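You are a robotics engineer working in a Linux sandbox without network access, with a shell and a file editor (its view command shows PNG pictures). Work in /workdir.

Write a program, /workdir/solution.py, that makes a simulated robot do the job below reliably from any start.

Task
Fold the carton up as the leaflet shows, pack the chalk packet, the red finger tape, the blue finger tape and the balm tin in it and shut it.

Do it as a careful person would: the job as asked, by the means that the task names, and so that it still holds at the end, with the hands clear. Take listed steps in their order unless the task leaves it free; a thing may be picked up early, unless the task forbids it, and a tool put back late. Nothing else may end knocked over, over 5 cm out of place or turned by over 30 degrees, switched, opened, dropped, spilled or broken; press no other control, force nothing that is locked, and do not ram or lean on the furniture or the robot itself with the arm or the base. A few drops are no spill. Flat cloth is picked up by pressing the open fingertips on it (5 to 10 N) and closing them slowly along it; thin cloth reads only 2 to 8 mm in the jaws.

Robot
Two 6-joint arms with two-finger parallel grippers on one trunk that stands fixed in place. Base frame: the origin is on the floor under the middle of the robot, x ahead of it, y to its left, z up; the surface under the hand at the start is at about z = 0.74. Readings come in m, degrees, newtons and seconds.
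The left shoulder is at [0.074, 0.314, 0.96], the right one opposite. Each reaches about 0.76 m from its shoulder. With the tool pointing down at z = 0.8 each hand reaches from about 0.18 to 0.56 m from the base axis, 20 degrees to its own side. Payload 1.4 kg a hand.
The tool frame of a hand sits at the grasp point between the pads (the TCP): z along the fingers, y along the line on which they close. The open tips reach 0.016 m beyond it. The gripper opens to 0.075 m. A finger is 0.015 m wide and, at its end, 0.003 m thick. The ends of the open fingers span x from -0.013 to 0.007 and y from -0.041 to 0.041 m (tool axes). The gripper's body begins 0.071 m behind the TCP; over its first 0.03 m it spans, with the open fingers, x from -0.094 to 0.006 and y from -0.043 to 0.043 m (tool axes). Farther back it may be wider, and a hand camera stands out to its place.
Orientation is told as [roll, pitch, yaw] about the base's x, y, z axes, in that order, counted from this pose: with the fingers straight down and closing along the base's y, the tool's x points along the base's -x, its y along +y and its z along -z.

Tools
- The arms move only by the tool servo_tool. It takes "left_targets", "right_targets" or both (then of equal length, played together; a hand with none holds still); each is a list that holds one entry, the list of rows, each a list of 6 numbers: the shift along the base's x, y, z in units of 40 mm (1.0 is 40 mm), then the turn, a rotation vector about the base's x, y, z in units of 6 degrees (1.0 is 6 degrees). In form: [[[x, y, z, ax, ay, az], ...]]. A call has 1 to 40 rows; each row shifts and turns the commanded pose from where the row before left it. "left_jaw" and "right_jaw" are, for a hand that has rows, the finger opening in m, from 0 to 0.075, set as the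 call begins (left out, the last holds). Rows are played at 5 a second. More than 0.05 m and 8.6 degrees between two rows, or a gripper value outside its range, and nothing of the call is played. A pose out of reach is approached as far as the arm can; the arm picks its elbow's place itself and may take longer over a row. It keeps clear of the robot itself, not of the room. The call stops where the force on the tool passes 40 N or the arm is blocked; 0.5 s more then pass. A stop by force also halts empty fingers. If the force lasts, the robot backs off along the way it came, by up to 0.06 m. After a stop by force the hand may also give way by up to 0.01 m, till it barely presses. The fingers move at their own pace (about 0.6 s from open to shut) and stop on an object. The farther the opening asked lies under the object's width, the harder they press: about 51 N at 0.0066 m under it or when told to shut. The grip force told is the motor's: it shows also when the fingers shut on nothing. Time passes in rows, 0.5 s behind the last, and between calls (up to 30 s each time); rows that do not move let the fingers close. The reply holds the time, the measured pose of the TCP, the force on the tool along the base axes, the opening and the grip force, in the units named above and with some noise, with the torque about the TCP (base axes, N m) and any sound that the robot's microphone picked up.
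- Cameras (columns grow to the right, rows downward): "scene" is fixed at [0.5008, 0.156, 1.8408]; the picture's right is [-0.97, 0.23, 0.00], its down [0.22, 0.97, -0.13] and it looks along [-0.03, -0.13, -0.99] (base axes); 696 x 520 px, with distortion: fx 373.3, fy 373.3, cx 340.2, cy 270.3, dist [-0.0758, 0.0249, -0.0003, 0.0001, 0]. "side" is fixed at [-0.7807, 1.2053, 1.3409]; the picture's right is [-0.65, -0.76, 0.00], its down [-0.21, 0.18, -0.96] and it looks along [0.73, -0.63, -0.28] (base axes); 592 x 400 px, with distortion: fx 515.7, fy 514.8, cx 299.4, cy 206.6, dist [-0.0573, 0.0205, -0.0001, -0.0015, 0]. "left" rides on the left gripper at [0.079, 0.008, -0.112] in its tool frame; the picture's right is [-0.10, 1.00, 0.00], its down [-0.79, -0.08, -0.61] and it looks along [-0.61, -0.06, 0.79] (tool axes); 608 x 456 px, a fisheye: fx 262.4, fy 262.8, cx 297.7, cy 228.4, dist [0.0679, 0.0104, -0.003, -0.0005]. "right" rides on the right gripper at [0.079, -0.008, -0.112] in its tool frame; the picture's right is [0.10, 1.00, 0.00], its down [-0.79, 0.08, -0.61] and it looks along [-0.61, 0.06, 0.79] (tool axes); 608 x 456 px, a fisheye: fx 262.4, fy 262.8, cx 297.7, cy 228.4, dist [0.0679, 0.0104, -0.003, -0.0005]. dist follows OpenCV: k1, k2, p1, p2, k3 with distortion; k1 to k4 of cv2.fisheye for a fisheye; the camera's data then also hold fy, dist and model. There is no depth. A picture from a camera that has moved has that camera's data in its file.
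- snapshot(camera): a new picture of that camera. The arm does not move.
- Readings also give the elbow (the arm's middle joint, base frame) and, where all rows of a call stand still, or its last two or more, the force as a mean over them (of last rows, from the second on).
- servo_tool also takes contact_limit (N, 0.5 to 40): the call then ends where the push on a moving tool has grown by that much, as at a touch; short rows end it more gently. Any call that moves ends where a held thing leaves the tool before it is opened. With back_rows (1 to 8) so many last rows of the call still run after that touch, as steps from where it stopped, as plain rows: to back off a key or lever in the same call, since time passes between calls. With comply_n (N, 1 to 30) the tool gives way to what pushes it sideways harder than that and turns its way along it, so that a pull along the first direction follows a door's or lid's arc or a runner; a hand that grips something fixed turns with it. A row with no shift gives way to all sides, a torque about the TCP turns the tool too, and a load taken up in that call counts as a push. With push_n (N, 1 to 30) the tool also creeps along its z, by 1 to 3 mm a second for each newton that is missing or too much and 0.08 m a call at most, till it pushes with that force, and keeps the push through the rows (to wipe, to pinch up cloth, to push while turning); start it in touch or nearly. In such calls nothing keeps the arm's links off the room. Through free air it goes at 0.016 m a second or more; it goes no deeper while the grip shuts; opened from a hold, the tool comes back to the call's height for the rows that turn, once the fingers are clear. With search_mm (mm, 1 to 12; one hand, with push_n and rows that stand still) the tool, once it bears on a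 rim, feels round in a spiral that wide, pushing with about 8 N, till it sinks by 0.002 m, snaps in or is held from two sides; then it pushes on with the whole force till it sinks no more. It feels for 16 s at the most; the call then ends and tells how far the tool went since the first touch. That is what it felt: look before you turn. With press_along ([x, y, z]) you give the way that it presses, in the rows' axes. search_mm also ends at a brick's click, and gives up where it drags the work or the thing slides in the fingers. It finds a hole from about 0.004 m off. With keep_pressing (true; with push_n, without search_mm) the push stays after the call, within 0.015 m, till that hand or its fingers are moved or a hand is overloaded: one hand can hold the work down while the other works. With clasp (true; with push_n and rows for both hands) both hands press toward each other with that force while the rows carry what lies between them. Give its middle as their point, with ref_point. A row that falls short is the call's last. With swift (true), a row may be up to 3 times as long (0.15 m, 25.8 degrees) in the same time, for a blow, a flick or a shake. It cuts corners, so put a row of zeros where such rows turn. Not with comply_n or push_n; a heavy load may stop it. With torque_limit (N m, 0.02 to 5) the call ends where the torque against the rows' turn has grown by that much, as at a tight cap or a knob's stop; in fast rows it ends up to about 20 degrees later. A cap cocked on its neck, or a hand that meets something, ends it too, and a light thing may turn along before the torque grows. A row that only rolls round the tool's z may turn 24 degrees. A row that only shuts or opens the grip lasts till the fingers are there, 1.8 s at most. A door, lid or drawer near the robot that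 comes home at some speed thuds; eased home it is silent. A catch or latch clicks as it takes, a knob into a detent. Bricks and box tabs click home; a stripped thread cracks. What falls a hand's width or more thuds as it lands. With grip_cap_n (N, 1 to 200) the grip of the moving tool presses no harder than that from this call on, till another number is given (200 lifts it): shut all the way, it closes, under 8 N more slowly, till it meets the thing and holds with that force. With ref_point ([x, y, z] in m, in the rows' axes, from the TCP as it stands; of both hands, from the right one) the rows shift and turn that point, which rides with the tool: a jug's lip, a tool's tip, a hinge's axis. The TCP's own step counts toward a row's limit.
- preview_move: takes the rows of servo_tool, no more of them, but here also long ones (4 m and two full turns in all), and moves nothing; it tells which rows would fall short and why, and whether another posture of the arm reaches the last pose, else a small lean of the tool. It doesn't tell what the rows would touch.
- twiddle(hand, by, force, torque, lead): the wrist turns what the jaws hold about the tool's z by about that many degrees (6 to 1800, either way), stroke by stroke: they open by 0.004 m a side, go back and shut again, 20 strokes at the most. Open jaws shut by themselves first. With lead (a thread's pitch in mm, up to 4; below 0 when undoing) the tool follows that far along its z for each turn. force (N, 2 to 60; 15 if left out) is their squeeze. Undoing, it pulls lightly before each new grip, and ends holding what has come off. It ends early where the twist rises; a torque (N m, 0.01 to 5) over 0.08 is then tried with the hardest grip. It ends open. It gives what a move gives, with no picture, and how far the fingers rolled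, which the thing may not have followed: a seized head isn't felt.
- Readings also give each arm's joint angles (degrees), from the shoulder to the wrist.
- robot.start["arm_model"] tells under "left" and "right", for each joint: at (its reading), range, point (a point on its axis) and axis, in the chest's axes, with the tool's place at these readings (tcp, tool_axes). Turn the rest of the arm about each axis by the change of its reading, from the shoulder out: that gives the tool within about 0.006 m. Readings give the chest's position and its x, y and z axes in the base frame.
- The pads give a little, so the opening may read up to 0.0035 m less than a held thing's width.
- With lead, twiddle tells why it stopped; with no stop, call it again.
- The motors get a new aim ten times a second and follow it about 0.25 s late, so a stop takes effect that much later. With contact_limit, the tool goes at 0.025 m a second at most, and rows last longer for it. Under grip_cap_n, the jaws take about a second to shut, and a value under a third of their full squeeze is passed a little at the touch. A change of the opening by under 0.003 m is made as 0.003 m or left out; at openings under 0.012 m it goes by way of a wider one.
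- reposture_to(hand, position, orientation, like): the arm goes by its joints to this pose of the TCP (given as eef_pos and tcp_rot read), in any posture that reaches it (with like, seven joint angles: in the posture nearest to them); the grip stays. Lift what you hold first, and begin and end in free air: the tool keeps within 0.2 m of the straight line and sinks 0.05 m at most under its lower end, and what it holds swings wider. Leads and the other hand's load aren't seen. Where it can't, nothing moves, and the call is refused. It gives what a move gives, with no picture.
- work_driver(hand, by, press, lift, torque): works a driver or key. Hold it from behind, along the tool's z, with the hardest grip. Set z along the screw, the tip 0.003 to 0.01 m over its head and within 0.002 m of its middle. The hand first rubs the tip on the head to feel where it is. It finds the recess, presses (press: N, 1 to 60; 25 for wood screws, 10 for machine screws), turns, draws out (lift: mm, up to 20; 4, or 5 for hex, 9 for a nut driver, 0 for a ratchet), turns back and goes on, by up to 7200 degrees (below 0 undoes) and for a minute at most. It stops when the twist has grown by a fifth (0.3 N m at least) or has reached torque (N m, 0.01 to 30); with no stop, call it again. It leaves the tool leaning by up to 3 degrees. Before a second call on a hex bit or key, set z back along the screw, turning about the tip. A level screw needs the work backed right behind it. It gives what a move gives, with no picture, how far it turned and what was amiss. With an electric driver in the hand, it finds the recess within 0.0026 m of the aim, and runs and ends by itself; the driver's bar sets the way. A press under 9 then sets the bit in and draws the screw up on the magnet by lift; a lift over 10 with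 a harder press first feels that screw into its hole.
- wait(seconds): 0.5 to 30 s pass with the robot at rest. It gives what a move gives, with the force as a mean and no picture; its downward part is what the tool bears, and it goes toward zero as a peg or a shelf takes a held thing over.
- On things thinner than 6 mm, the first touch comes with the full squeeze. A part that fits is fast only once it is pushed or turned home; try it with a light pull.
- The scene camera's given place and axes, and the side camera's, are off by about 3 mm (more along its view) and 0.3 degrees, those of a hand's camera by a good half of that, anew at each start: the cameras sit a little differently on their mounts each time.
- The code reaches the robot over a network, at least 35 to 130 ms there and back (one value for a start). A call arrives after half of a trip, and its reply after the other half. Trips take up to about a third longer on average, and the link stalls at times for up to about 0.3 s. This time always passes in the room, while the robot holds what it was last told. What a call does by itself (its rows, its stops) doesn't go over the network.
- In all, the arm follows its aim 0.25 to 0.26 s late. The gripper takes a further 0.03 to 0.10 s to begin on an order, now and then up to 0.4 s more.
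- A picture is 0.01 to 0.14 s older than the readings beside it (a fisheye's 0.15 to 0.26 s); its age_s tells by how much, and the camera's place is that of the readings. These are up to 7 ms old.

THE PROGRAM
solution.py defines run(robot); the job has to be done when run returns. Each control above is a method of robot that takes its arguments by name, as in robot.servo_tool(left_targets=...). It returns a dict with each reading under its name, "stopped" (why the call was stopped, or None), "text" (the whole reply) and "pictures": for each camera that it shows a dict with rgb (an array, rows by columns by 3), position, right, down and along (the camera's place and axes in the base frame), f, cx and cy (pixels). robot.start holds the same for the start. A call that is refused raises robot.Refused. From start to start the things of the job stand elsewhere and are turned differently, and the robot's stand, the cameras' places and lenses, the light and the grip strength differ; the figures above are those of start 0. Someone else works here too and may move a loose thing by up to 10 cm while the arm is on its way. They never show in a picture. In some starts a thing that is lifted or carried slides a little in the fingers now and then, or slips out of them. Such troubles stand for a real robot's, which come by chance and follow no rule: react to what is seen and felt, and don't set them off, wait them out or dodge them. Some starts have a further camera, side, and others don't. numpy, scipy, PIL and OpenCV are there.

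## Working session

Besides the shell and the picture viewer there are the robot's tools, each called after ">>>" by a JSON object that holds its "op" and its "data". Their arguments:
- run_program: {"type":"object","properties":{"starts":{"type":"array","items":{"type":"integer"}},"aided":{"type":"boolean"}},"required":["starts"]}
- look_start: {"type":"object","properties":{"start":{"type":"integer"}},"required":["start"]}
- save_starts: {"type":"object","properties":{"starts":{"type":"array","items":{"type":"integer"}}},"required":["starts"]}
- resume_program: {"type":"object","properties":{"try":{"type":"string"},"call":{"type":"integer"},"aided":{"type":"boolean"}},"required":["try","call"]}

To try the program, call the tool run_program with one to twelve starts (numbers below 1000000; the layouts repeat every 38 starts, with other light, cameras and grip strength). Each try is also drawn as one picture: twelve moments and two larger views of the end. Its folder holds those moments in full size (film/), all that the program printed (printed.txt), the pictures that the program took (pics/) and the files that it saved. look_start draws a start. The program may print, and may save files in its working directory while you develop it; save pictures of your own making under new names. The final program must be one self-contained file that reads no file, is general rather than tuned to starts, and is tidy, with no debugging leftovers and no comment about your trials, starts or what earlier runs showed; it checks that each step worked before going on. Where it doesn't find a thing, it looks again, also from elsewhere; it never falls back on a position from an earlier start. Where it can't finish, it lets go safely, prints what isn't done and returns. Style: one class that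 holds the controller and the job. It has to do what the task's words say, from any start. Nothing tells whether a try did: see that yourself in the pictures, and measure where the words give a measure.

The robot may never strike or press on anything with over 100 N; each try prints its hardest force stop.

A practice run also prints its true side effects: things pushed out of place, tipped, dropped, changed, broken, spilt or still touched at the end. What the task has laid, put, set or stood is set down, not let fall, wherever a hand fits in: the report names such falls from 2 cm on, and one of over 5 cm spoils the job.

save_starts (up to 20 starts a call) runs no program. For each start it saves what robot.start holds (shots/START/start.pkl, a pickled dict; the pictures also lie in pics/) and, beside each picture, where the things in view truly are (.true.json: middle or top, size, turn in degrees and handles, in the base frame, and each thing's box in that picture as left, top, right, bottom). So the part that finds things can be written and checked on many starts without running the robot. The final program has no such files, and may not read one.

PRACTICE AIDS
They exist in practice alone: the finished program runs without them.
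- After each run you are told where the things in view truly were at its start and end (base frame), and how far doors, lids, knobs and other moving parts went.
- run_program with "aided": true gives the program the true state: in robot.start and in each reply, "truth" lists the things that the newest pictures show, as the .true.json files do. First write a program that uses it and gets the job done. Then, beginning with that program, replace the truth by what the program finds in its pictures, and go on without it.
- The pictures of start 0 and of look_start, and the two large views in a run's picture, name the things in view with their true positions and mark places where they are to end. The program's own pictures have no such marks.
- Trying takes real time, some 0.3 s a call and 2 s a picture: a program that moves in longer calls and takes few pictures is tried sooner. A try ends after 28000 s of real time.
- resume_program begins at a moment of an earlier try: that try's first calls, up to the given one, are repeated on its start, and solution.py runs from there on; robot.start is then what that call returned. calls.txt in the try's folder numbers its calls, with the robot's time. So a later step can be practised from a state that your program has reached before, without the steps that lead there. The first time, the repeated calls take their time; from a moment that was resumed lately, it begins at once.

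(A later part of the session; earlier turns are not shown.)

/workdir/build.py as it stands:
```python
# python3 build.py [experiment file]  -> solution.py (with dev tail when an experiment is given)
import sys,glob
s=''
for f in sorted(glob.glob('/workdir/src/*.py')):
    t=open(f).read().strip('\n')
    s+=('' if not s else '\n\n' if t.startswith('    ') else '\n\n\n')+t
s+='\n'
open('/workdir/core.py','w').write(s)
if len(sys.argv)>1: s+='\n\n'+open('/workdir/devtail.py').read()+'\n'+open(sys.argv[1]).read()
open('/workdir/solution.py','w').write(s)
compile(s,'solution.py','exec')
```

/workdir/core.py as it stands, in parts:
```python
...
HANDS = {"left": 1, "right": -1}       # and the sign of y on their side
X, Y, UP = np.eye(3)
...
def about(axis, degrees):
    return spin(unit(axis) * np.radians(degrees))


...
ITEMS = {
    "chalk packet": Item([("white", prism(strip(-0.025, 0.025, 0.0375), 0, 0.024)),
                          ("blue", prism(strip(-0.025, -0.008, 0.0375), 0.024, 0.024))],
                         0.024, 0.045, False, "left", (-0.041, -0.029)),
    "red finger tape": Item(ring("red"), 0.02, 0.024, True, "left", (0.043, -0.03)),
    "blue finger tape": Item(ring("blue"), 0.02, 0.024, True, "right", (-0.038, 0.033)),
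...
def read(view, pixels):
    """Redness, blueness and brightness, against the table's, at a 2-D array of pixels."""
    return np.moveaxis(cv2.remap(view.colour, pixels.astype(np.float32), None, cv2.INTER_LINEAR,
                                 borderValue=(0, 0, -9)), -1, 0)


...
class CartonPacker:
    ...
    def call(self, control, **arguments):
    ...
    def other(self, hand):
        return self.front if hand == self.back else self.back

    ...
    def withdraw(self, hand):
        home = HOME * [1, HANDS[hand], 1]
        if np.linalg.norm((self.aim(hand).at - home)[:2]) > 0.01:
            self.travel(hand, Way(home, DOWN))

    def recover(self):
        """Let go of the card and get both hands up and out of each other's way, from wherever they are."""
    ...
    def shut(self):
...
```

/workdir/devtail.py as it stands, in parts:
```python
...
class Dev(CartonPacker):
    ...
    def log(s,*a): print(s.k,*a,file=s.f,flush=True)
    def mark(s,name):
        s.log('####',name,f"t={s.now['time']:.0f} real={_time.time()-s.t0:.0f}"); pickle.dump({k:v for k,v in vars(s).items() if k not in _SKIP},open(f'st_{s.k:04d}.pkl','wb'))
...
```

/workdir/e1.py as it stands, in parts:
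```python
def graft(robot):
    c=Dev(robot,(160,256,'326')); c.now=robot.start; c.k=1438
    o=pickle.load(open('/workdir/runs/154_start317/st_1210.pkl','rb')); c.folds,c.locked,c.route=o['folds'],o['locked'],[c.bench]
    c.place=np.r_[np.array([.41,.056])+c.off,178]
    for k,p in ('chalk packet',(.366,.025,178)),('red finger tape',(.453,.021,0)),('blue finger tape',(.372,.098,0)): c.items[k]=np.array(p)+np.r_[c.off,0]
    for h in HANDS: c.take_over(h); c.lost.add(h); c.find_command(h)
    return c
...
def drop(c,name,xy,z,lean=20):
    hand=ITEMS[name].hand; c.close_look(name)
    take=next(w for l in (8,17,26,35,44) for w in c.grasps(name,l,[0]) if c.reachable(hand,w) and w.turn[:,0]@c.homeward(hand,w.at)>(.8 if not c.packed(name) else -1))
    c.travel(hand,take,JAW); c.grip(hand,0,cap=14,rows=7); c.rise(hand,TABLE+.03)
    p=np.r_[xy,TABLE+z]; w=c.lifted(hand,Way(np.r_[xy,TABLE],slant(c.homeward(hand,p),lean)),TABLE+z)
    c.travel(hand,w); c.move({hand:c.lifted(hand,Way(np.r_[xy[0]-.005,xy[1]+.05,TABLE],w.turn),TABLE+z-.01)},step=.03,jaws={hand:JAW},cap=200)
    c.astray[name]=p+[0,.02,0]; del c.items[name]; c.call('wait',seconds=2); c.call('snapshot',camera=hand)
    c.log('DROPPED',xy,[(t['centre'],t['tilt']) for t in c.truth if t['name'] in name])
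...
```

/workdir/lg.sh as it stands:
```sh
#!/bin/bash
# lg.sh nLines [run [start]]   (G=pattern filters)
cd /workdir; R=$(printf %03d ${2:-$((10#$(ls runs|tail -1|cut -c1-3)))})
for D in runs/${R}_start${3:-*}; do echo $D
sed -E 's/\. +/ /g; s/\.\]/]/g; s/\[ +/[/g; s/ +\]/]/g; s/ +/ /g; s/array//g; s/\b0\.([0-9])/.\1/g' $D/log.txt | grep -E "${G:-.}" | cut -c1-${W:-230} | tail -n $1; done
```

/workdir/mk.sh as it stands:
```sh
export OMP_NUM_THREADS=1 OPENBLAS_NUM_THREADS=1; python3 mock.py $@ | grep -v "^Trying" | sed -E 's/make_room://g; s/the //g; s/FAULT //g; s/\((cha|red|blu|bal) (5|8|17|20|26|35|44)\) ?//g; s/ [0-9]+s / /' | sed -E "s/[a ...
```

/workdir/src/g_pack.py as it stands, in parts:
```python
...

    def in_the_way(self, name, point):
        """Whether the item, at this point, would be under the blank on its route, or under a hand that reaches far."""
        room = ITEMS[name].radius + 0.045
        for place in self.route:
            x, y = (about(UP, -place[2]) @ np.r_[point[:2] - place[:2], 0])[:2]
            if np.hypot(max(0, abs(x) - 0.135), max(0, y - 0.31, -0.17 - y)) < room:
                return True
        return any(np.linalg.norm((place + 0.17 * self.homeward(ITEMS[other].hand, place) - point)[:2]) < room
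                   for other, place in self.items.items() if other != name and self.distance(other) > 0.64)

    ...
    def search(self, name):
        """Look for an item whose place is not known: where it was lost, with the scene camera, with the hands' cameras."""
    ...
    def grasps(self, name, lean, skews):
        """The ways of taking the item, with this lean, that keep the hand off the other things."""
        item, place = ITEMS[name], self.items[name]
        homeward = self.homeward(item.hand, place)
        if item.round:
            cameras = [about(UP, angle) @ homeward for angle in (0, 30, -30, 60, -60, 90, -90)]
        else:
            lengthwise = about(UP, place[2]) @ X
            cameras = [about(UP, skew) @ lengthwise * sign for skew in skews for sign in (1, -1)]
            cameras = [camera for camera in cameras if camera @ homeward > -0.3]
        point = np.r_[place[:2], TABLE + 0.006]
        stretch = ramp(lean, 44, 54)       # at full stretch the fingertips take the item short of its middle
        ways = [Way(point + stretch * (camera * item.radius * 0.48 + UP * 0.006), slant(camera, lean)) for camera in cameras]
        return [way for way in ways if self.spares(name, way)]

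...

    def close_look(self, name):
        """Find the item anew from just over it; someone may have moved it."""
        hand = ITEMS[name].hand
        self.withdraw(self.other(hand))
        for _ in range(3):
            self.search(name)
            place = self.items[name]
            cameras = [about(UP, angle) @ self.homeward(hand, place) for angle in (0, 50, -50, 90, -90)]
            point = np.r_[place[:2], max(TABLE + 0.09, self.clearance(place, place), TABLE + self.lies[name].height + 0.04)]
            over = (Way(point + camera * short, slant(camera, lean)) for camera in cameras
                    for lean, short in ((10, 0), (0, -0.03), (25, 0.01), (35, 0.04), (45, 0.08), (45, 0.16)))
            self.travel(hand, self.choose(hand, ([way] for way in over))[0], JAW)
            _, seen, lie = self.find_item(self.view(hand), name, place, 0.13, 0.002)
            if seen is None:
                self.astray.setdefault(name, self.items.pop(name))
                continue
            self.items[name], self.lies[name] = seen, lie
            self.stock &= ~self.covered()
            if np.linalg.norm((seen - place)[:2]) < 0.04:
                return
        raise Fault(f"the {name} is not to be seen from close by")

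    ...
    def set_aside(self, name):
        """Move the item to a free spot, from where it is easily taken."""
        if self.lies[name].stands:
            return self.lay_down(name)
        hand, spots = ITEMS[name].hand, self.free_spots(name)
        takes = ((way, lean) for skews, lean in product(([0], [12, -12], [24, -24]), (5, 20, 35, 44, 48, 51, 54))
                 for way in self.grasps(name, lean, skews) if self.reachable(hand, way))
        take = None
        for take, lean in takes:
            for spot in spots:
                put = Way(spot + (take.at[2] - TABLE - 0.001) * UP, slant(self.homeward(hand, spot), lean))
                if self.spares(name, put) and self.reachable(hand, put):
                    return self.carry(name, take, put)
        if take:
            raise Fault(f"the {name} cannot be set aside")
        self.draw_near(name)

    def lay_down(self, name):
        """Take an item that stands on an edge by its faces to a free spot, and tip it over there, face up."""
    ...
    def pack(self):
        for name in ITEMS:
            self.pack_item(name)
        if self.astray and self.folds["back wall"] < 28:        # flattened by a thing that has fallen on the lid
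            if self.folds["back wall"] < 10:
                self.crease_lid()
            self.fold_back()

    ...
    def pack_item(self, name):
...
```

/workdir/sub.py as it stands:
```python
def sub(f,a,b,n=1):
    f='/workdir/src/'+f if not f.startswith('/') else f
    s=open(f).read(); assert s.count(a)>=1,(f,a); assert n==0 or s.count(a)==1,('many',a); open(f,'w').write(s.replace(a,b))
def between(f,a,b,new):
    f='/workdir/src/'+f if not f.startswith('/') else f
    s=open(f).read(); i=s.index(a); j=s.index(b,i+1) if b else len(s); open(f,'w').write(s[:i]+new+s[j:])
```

View /workdir/runs/168_start326/p1610sc.png

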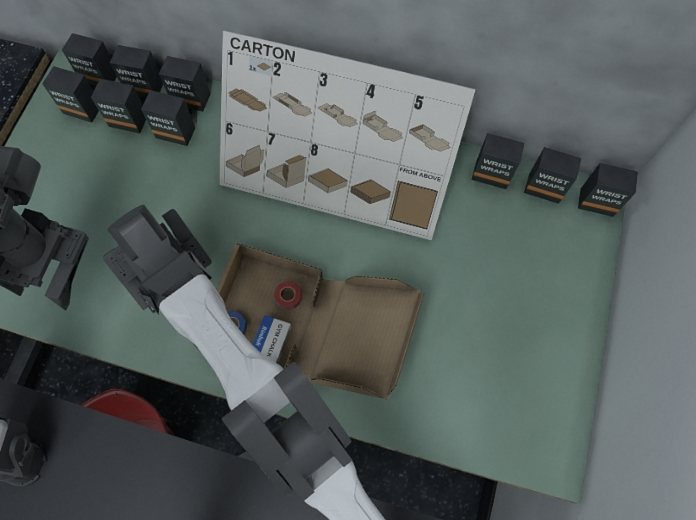

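```bash
cd /workdir; grep -n "\.hand\b" -r src mock.py devtail.py | cut -c1-170; sed -n '/^ITEMS/,/^}/p' src/a_shape.py; grep -n "^Item\b\|^Item =" -B2 -A2 src/a_shape.py
```

```text
src/g_pack.py:10:        return any(np.linalg.norm((place + 0.17 * self.homeward(ITEMS[other].hand, place) - point)[:2]) < room
src/g_pack.py:33:        return np.linalg.norm(self.items.get(name, TABLE_MIDDLE)[:2] - self.arms[ITEMS[name].hand].points[0, :2])
src/g_pack.py:37:        hand = ITEMS[name].hand
src/g_pack.py:64:        homeward = self.homeward(item.hand, place)
src/g_pack.py:88:        hand = ITEMS[name].hand
src/g_pack.py:113:        hand, lie = ITEMS[name].hand, self.lies[name]
src/g_pack.py:150:        hand = ITEMS[name].hand
src/g_pack.py:166:        hand, spots = ITEMS[name].hand, self.free_spots(name)
src/g_pack.py:184:        hand, lie, place = ITEMS[name].hand, self.lies[name], self.items[name]
src/g_pack.py:216:        homeward, axes = self.homeward(item.hand, place), about(UP, place[2]).T[:2]
src/g_pack.py:221:        start, *ways = self.choose(item.hand, (plan(*choice) for choice in plans), elbow=28)
src/g_pack.py:222:        self.travel(item.hand, start, 0)
src/g_pack.py:223:        self.move({item.hand: ways + [ways[-1]._replace(at=ways[-1].at - 0.01 * pull)]}, step=0.007)
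src/g_pack.py:224:        self.rise(item.hand, TABLE + 0.06)
src/g_pack.py:258:        item, hand = ITEMS[name], ITEMS[name].hand
ITEMS = {
    "chalk packet": Item([("white", prism(strip(-0.025, 0.025, 0.0375), 0, 0.024)),
                          ("blue", prism(strip(-0.025, -0.008, 0.0375), 0.024, 0.024))],
                         0.024, 0.045, False, "left", (-0.041, -0.029)),
    "red finger tape": Item(ring("red"), 0.02, 0.024, True, "left", (0.043, -0.03)),
    "blue finger tape": Item(ring("blue"), 0.02, 0.024, True, "right", (-0.038, 0.033)),
    "balm tin": Item([("green", prism(disc(0.025), 0, 0.02))], 0.02, 0.025, True, "right", (0.038, 0.033))}
FROM_THE_SIDE = {"balm tin": [("mirror", prism(disc(0.025), 0, 0.011)), ("green", prism(disc(0.025), 0.011, 0.02))]}
FROM_BELOW = {name: [("white", ITEMS[name].solids[0][1])] for name in ("chalk packet", "balm tin")}

# How an item rests: its solids, the way its printed face looks, its height, whether that is on an edge,
# and how well a picture has to match for it to be believed.
Lie = namedtuple("Lie", "solids face height stands proof")


def lies(name):
    """The item as it should lie, and then as it may land when it falls: on any edge, or face down."""
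    item = ITEMS[name]
    yield Lie(item.solids, UP, item.height, False, 0.6)
    for angle in (0,) if item.round else (0, 90, 180, 270):
        turn = about(Y, 90) @ about(UP, angle)
        solids = [(kind, (solid - item.height / 2 * UP) @ turn.T) for kind, solid in FROM_THE_SIDE.get(name, item.solids)]
        half = solids[0][1][:, 2].max()
        yield Lie([(kind, solid + half * UP) for kind, solid in solids], X, 2 * half, True, 0.66)
    if name in FROM_BELOW:
        yield Lie(FROM_BELOW[name], UP, item.height, False, 0.73)


LIES = {name: list(lies(name)) for name in ITEMS}


def hangs_on(part, other):
    return part == other or part is not None and hangs_on(PANELS[part].parent, other)


CARRIES = np.array([[hangs_on(part, other) for other in PARTS] for part in PARTS])


def panel_frames(place, folds):
    """The turns and shifts that take the panels from the flat blank to where they are."""
    turns, shifts = [about(UP, place[2])], [np.r_[place[:2], TABLE]]
    for part in PARTS[1:]:
        panel = PANELS[part]
        turn, shift = turns[PARTS.index(panel.parent)], shifts[PARTS.index(panel.parent)]
        fold = about(np.cross(panel.outward, UP), folds[part])
        pivot = panel.outward * panel.crease + UP * CARD / 2
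        turns.append(turn @ fold)
        shifts.append(shift + turn @ (pivot - fold @ pivot))
    return np.array(turns), np.array(shifts)


def card_solids(folds):
    """The carton as coloured solids, in its own frame."""
    turns, shifts = panel_frames(np.zeros(3), folds)
    return [("card", prism(panel.outline, 0, CARD) @ turn.T + shift - TABLE * UP)
            for panel, turn, shift in zip(PANELS.values(), turns, shifts)]


def first_hit(eye, targets, turns, shifts):
    """The number of the panel that the eye sees in the direction of each target, or -1."""
    normals = np.einsum("pij,pfj->pfi", turns, FACES[..., :3])
    gap = FACES[..., 3] + np.einsum("pfi,pi->pf", normals, shifts - eye)
    rate = (normals.reshape(-1, 3) @ (targets - eye).T).reshape(*gap.shape, -1)
    reach = gap[..., None] / np.where(rate == 0, 1e-12, rate)
    enter, leave = np.where(rate < 0, reach, 0).max(1), np.where(rate >= 0, reach, np.inf).min(1)
    enter[enter >= leave] = np.inf
    return np.where(np.isfinite(enter.min(0)), enter.argmin(0), -1)


def develop(picture):
    """A view: the camera's data, and the logarithms of red over green, blue over green, and brightness."""
    light = np.log(cv2.GaussianBlur(picture["rgb"].astype(np.float32), (0, 0), 0.7) + 2)
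    return SimpleNamespace(
        colour=np.dstack([light[..., 0] - light[..., 1], light[..., 2] - light[..., 1], light.mean(2)]),
        eye=np.array(picture["position"], float),
        axes=square(np.array([picture[way] for way in ("right", "down", "along")]).T),
        focal=np.array([picture["f"], picture.get("fy", picture["f"])]), centre=np.array([picture["cx"], picture["cy"]]),
        dist=picture.get("dist", [0] * 5), fisheye=picture.get("model") == "fisheye")


def table_colour(view):
    """Whatever a camera's cast, the table is the greenest surface ahead of the robot."""
    colours = read(view, project(view, TABLE_GRID[45:90, 60:260])).reshape(3, -1).T
    colours = colours[colours[:, 2] > np.percentile(colours[:, 2], 90) - 1.2]
    green = -colours[:, :2].sum(1)
    return np.median(colours[green >= np.percentile(green, 85)], 0)


def project(view, points):
    """Pixels of points in the base frame."""
    x, y, z = np.moveaxis((points - view.eye) @ view.axes, -1, 0)
    k = view.dist
    if view.fisheye:
        radius = np.hypot(x, y) + 1e-12
        angle = np.arctan2(radius, z)
        scale = angle * np.polyval([*k[::-1], 1], np.minimum(angle, 1.5) ** 2) / radius
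        flat = x * scale, y * scale
    else:
        x, y = np.clip([x, y] / np.maximum(z, 1e-3), -2, 2)
        r2 = x * x + y * y
        scale = np.polyval([k[4], k[1], k[0], 1], r2)
        flat = (x * scale + 2 * k[2] * x * y + k[3] * (r2 + 2 * x * x),
                y * scale + 2 * k[3] * x * y + k[2] * (r2 + 2 * y * y))
    return np.stack(flat, -1) * view.focal + view.centre


def read(view, pixels):
    """Redness, blueness and brightness, against the table's, at a 2-D array of pixels."""
    return np.moveaxis(cv2.remap(view.colour, pixels.astype(np.float32), None, cv2.INTER_LINEAR,
                                 borderValue=(0, 0, -9)), -1, 0)


def ramp(value, zero, one):
    return np.clip((value - zero) / (one - zero), 0, 1)


def warmth(colour):
    """0 on the table, 1 on card."""
    return (colour[0] - colour[1]) / 0.39


def likeness(colour, kind):
    """How much, from 0 to 1, colours look like a kind of surface."""
    red, blue, bright = colour
    if kind == "ground":
        return np.maximum(likeness(colour, "table"), likeness(colour, "card"))
    if kind == "black":
        return ramp(bright + 0.25 * likeness(colour, "table"), -0.25, -0.45) * (bright > -5)
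    return ramp(bright, -1.7, -1.4) * {
        "table": lambda: ramp(abs(red), 0.11, 0.07) * ramp(abs(blue), 0.11, 0.07),
        "card": lambda: ramp(warmth(colour), 0.45, 0.7) * ramp(blue + 0.15 * red, 0.05, 0.01),
        "white": lambda: ramp(abs(red - 0.16), 0.1, 0.06) * ramp(blue, 0, 0.04) * ramp(bright, -0.7, -0.45),
        "blue": lambda: ramp(blue - red, 0.17, 0.33),
        "red": lambda: ramp(red, 0.3, 0.5) * ramp(blue + 0.15 * red, 0.01, 0.05),
        "green": lambda: ramp(red, -0.1, -0.2) * ramp(blue, -0.02, -0.07),
        "mirror": lambda: np.maximum(likeness(colour, "white"), 0.3 * likeness(colour, "ground")),
    }[kind]()


def chart(views, kind):
    """Where on the table's grid any of the views shows a kind of surface."""
    return np.max([cv2.blur(likeness(read(view, project(view, TABLE_GRID)), kind), (3, 3)) for view in views], 0) > 0.6


def grown(mask, cells):
    return cv2.dilate(mask.astype(np.uint8), np.ones((cells, cells))) > 0


def shrunk(mask, cells):
    return ~grown(~mask, cells)


def patches(mask, width, depth):
    """Those connected patches of a mask on the table's grid that hold a block of this size, in cells."""
    mask = mask.astype(np.uint8)
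    labels = cv2.connectedComponents(mask)[1]
    return np.isin(labels, labels[cv2.erode(mask, np.ones((depth, width)), borderValue=0) > 0])


def match(view, solids, around, centre, span, headings, cell, height=0.0, face=UP):
    """Where on the table, within span of centre, the view best shows coloured convex solids.

    The solids are (kind, corners), stacked in the direction `face`, and stand on the kind `around`.
    Returns the score, from 0 to 1, and the place (x, y, heading).
    """
    level = TABLE + height
    middle = np.r_[centre[:2], level]
    shadows = []
    for heading in headings:
        corners = [np.r_[centre[:2], TABLE] + solid @ about(UP, heading).T - view.eye for _, solid in solids]
        shadows.append([(view.eye + part / np.maximum(part[:, 2:] / (level - view.eye[2]), 0.1) - middle)[:, :2] / cell
                        for part in corners])
    band = max(2, round(0.008 / cell))
    half = np.ceil(np.abs(np.vstack(sum(shadows, []))).max(0).clip(0, 0.4 / cell)).astype(int) + band + 1
    room = np.ceil(np.ones(2) * span / cell).astype(int)
    grid = np.stack(np.meshgrid(*[np.arange(-n, n + 1) * cell for n in half + room], 0), -1)[:, :, 0]
    colour = read(view, project(view, middle + grid))
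    kinds = list(dict.fromkeys([around] + [kind for kind, _ in solids]))
    maps = [likeness(colour, kind).astype(np.float32) for kind in kinds]
    best = 0, np.r_[centre[:2], headings[0]]
    for heading, shadow in zip(headings, shadows):
        labels = np.zeros(2 * half[::-1] + 1, np.uint8)
        order = 1 if (view.eye - middle) @ about(UP, heading) @ face > 0 else -1
        for (kind, _), outline in list(zip(solids, shadow))[::order]:
            hull = cv2.convexHull(np.round((outline + half) * 16).astype(np.int32))
            cv2.fillConvexPoly(labels, hull, kinds.index(kind), shift=4)
        near = cv2.dilate(labels, np.ones((2 * band + 1,) * 2)) > 0
        masks = [((labels == number) & near).astype(np.float32) for number in range(len(kinds))]
        weights = [min(1, mask.sum() * cell ** 2 / 3e-4) for mask in masks]
        score = np.prod([cv2.matchTemplate(seen, mask / max(1, mask.sum()), cv2.TM_CCORR).clip(0) ** weight
                         for seen, mask, weight in zip(maps, masks, weights)], 0) ** (1 / sum(weights))
        _, top, _, where = cv2.minMaxLoc(score)
        if top > best[0]:
            best = top, np.r_[centre[:2] + (where - room) * cell, heading]
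    return best


def seek_rims(view, turns, shifts, reach, parts=PARTS):
    """Find the picture's edges within `reach` pixels of those rims of the parts that should show."""
    rims = RIMS[np.isin(RIMS[:, 6], [PARTS.index(part) for part in parts])]
    owner = rims[:, 6].astype(int)
    points = np.einsum("nij,nj->ni", turns[owner], rims[:, :3]) + shifts[owner]
    along = np.einsum("nij,nj->ni", turns[owner], rims[:, 3:6])
    across = np.cross(points - view.eye, along)
    across /= np.linalg.norm(across, axis=1)[:, None] + 1e-12
    hits = np.array([first_hit(view.eye, points + across * step, turns, shifts) for step in (-3e-4, 3e-4)])
    # Card that faces up is brighter than card that stands; against the table its colour tells.
    facing = turns[:, 2, 2] * np.sign(((view.eye - shifts) * turns[:, :, 2]).sum(1))
    shade, outer = np.diff(np.maximum(facing, 0)[hits], axis=0)[0], (hits < 0).any(0)
    sign = np.where(outer, np.sign(hits[1] - hits[0]), np.sign(shade))
    keep = (hits == owner).any(0) & (outer | (abs(shade) > 0.4))
    if not keep.any():
        return None
    owner, points, along, outer = owner[keep], points[keep], along[keep], outer[keep]
    across = (across * sign[:, None])[keep]
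    pixels = project(view, points)
    normal, tangent = ((project(view, points + 1e-4 * way) - pixels) * 1e4 for way in (across, along))
    scale, length = np.linalg.norm(normal, axis=1), np.linalg.norm(tangent, axis=1) + 1e-9
    steps = np.arange(-reach - 3, reach + 3.1, 0.5)
    line = pixels[:, None] + steps[:, None] * (normal / scale[:, None])[:, None]
    colour = np.mean([read(view, line + k * (tangent / length[:, None])[:, None]) for k in (-1.5, 0, 1.5)], 0)
    card, table = likeness(colour, "card"), likeness(colour, "table")
    behind = view.eye[0] + (points - view.eye)[:, 0] * (view.eye[2] - TABLE) / (view.eye - points)[:, 2]
    on_table = (view.bare[0] < behind) & (behind < view.bare[1])
    beyond = np.where(on_table[:, None], table, ramp(warmth(colour), 0.55, 0.35))
    signal = np.where(outer[:, None], warmth(colour) / 0.5, colour[2] / 0.2)
    slope = signal[:, 9:-3] - signal[:, 3:-9]
    strength = slope * card[:, 12:] * np.where(outer[:, None], beyond, card)[:, :-12]
    rows, best = np.arange(len(points)), strength.argmax(1)
    before, top, after = (slope[rows, np.clip(best + k, 0, slope.shape[1] - 1)] for k in (-1, 0, 1))
    fine = np.clip(0.5 * (after - before) / np.maximum(2 * top - before - after, 1e-6), -1, 1)
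    return SimpleNamespace(
        owner=owner, points=points, across=across, scale=scale, pixels=pixels,
        offset=steps[6:-6][best] + fine / 2, found=ramp(strength[rows, best], 0.3, 0.9),
        clear=np.minimum(np.maximum(card, beyond)[:, 0], np.maximum(card, table)[:, -1]),
        weight=np.minimum(1, length / scale * 1.3))
78-
79-# The things to pack; a slot is given in the base frame's axes, from the middle of the carton.
80:Item = namedtuple("Item", "solids height radius round hand slot")
81-ITEMS = {
82-    "chalk packet": Item([("white", prism(strip(-0.025, 0.025, 0.0375), 0, 0.024)),
```

```bash
cd /workdir; python3 - <<'E'
from sub import *
f='g_pack.py'
sub(f,'''    def in_the_way(self, name, point):''','''    def taker(self, name):
        """The hand that takes the item: its own, unless it has got over to the other one's side of the carton."""
        hand, place = ITEMS[name].hand, self.items.get(name, self.astray.get(name, self.place))
        return hand if HANDS[hand] * (place[1] - self.place[1]) > -0.1 else self.other(hand)

    def in_the_way(self, name, point):''')
s=open('src/'+f).read()
head,tail=s.split("    def in_the_way",1)
tail=tail.replace("ITEMS[other].hand","self.taker(other)").replace("ITEMS[name].hand","self.taker(name)")
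open('src/'+f,'w').write(head+"    def in_the_way"+tail)
sub(f,"homeward = self.homeward(item.hand, place)\n        if item.round","homeward = self.homeward(self.taker(name), place)\n        if item.round")
sub(f,'''        item, place = ITEMS[name], self.items[name]
        homeward, axes = self.homeward(item.hand, place)''','''        item, hand, place = ITEMS[name], self.taker(name), self.items[name]
        homeward, axes = self.homeward(hand, place)''')
sub(f,"item.hand","hand",0)
between(f,'''    def close_look(self, name):''','''            cameras = [about(UP, angle) @ self.homeward(hand, place) for angle in (0, 50''','''    def close_look(self, name):
        """Find the item anew from just over it; someone may have moved it."""
        for _ in range(3):
            self.search(name)
            hand, place = self.taker(name), self.items[name]
            self.withdraw(self.other(hand))
''')
sub(f,'''        hand = self.taker(name)
        for angle in 0, 55, -55:''','''        hand = self.taker(name)
        self.withdraw(self.other(hand))
        for angle in 0, 55, -55:''')
sub(f,'''        item, hand = ITEMS[name], self.taker(name)

        def look():
            self.withdraw(self.other(hand))
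''','''        item = ITEMS[name]

        def look():
            hand = self.taker(name)
            self.withdraw(self.other(hand))
''')
sub(f,'''                return self.lay_down(name)
            for lean, swerve''','''                return self.lay_down(name)
            hand = self.taker(name)
            for lean, swerve''')
E
grep -n "\.hand\b" -r src; sed -n '/def close_look/,/^$/p' src/g_pack.py
cat >> x_extra.py <<'E'
def exp9(robot):
    c=graft(robot); c.k=1474; c.items.pop('balm tin',None); c.astray['balm tin']=np.array([.46,.09,.9])
    try: c.pack_item('balm tin'); c.pack(); c.shut(); c.recover(); c.mark('end')
    except Exception as x: c.log('EXC',[(f.name,f.lineno) for f in traceback.extract_tb(x.__traceback__)],repr(x))
    c.call('snapshot',camera='scene')
E
cat x_extra.py > e1.py; echo "def run(robot): exp9(robot)" >> e1.py; python3 build.py e1.py
```

```text
src/g_pack.py:5:        hand, place = ITEMS[name].hand, self.items.get(name, self.astray.get(name, self.place))
    def close_look(self, name):
        """Find the item anew from just over it; someone may have moved it."""
        for _ in range(3):
            self.search(name)
            hand, place = self.taker(name), self.items[name]
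            self.withdraw(self.other(hand))
            cameras = [about(UP, angle) @ self.homeward(hand, place) for angle in (0, 50, -50, 90, -90)]
            point = np.r_[place[:2], max(TABLE + 0.09, self.clearance(place, place), TABLE + self.lies[name].height + 0.04)]
            over = (Way(point + camera * short, slant(camera, lean)) for camera in cameras
                    for lean, short in ((10, 0), (0, -0.03), (25, 0.01), (35, 0.04), (45, 0.08), (45, 0.16)))
            self.travel(hand, self.choose(hand, ([way] for way in over))[0], JAW)
            _, seen, lie = self.find_item(self.view(hand), name, place, 0.13, 0.002)
            if seen is None:
                self.astray.setdefault(name, self.items.pop(name))
                continue
            self.items[name], self.lies[name] = seen, lie
            self.stock &= ~self.covered()
            if np.linalg.norm((seen - place)[:2]) < 0.04:
                return
        raise Fault(f"the {name} is not to be seen from close by")
```

>>> {"op": "resume_program", "data": {"try": "157_start326", "call": 1474, "aided": true}}

```text
start 326: the program ran to its end; ended at 1779 s after 291 calls; force stops 0; side effects: none; picture: runs/169_start326/film.png
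truly, at the start (base frame, m): carton middle [0.446, -0.018, 0.741], turned 168.0 degrees; chalk packet middle [0.375, 0.365, 0.752], turned 114.0 degrees; carton inside top [0.446, -0.02, 0.743], turned 168.0 degrees; finger tape middle [0.585, 0.295, 0.75], turned -139.0 degrees; finger tape middle [0.6, -0.28, 0.75], turned 64.0 degrees; balm tin middle [0.668, -0.381, 0.75], turned -23.0 degrees; carton right front ear middle [0.351, 0.113, 0.741], turned to -0.0 degrees (shut 90.0, open 0.0); carton right side middle [0.328, 0.008, 0.741], turned to 0.0 degrees (shut 90.0, open 0.0); carton lid flap middle [0.381, -0.315, 0.741], turned to 0.0 degrees (shut 90.0, open 0.0); carton front wall middle [0.469, 0.086, 0.741], turned to -0.0 degrees (shut 90.0, open 0.0); carton wall top middle [0.475, 0.113, 0.741], turned to -0.0 degrees (shut 90.0, open 0.0); carton inner wall middle [0.481, 0.14, 0.741], turned to -0.0 degrees (shut 90.0, open 0.0); carton right back ear middle [0.305, -0.095, 0.741], turned to 0.0 degrees (shut 90.0, open 0.0); carton right lid wing middle [0.292, -0.2, 0.741], turned to 0.0 degrees (shut 90.0, open 0.0); carton lid middle [0.401, -0.22, 0.741], turned to 0.0 degrees (shut 90.0, open 0.0); carton back wall middle [0.423, -0.122, 0.741], turned to -0.0 degrees (shut 90.0, open 0.0)
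truly, at the end (base frame, m): carton middle [0.409, 0.049, 0.741], turned 178.0 degrees; chalk packet middle [0.365, 0.019, 0.755], turned 177.0 degrees; carton inside top [0.409, 0.048, 0.743], turned 178.0 degrees; balm tin middle [0.447, 0.085, 0.753], turned -61.0 degrees; carton wall top middle [0.412, 0.128, 0.791], turned to 89.4 degrees (shut 90.0, open 0.0); carton front wall middle [0.412, 0.131, 0.766], turned to 89.4 degrees (shut 90.0, open 0.0); carton inner wall middle [0.412, 0.124, 0.766], turned to 89.7 degrees (shut 90.0, open 0.0); carton lid flap middle [0.412, 0.119, 0.764], turned to 84.9 degrees (shut 90.0, open 0.0); carton right side middle [0.313, 0.053, 0.766], turned to 90.3 degrees (shut 90.0, open 0.0); carton right lid wing middle [0.317, 0.048, 0.768], turned to 90.5 degrees (shut 90.0, open 0.0); carton lid middle [0.409, 0.042, 0.787], turned to 94.8 degrees (shut 90.0, open 0.0); carton right back ear middle [0.338, -0.027, 0.766], turned to 89.5 degrees (shut 90.0, open 0.0); carton back wall middle [0.406, -0.033, 0.766], turned to 87.6 degrees (shut 90.0, open 0.0); carton left side middle [0.506, 0.046, 0.766], turned to 90.1 degrees (shut 90.0, open 0.0); wrist wrap pack middle [0.72, 0.35, 0.79], turned -90.0 degrees
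truly, parts that move: carton right front ear turns from 90 (shut) to 0 (open) degrees: -0 at the start, -0 to 90 on the way, 90 at the end; carton right side turns from 90 (shut) to 0 (open) degrees: 0 at the start, 0 to 90.3 on the way, 90.3 at the end; carton lid flap turns from 90 (shut) to 0 (open) degrees: 0 at the start, 0 to 111.6 on the way, 84.9 at the end; carton front wall turns from 90 (shut) to 0 (open) degrees: -0 at the start, -0 to 90.5 on the way, 89.4 at the end; carton wall top turns from 90 (shut) to 0 (open) degrees: -0 at the start, -0 to 89.5 on the way, 89.4 at the end; carton inner wall turns from 90 (shut) to 0 (open) degrees: -0 at the start, -0 to 89.7 on the way, 89.7 at the end; carton right back ear turns from 90 (shut) to 0 (open) degrees: 0 at the start, 0 to 91.3 on the way, 89.5 at the end; carton right lid wing turns from 90 (shut) to 0 (open) degrees: 0 at the start, 0 to 90.5 on the way, 90.5 at the end
```

```bash
cd /workdir; cp good_156.py solution.py; ./lg.sh 300 | grep -v " ~ " | tail -n 40
```

```text
runs/169_start326
1474 #### pack_item balm tin t=1554 real=1
1479 ri [.414 .057] 177.9 q=.84 e=[-.6 2 -.1] bw=34/34
1479 item balm .00 None [] 
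1479 > search balm tin
1479 > look_around balm tin
1482 !! STOP stopped in row 10 (right hand): the arm was blocked; the commanded pose is now the measured one
1486 item balm .00 None [] 
1492 item balm .00 None [] 
1497 item balm .00 None [] 
1515 item balm .86 [.463 .283 0] [0] e=[0 -0] z=.75 tilt=0
1517 > carry balm tin .025
1546 ri [.413 .058] 177.8 q=.86 e=[-1.6 3.2 -.2] bw=33/34
1546 item balm .80 [.454 .095 0] [0] e=[1 5] z=.753 tilt=0
1546 #### pack_item chalk packet t=1626 real=49
1557 le [.413 .052] 177.9 q=.74 e=[-1.9 -2.5 -.1] bw=33/34
1557 item chal .84 [.369 .021 176] [0] e=[-0 -3] z=.755 tilt=0
1557 #### pack_item red finger tape t=1639 real=57
1562 le [.414 .052] 177.8 q=.76 e=[-1.2 -2.5 -.2] bw=33/34
1562 item red .95 [.458 .017 0] [0] e=[1 -4] z=.753 tilt=0
1562 #### pack_item blue finger tape t=1642 real=59
1573 ri [.413 .058] 177.8 q=.88 e=[-1.5 3 -.2] bw=33/34
1573 item blue .83 [.376 .102 0] [0] e=[0 4] z=.753 tilt=0
1573 #### pack_item balm tin t=1655 real=66
1578 ri [.413 .058] 177.9 q=.76 e=[-1.5 2.8 -.1] bw=33/34
1578 item balm .80 [.454 .095 0] [0] e=[1 5] z=.753 tilt=0
1578 #### shut t=1657 real=68
1589 le [.415 .051] 177.7 q=.80 e=[.8 -3.7 -.3] rw=99/90
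1589 > close_lid
1733 > press_lid
1747 !! STOP stopped in row 11 (right hand): the arm was blocked; the commanded pose is now the measured one
1758 le [.414 .045] 177.5 q=.69 e=[.4 -3.6 -.5] bw=87/88 l=95/95 rw=98/90
1762 #### end t=1779 real=236
```

```bash
cd /workdir; python3 build.py; cp solution.py cand_170.py; cp -r src src_170; wc -l solution.py; export OMP_NUM_THREADS=1; timeout 100 ./mk.sh 26 | head -5; python3 build.py; cmp solution.py cand_170.py && echo ok; tail -4 solution.py
```

```text
2045 solution.py
26: (cha 51) 
ok


def run(robot):
    CartonPacker(robot).work()
```

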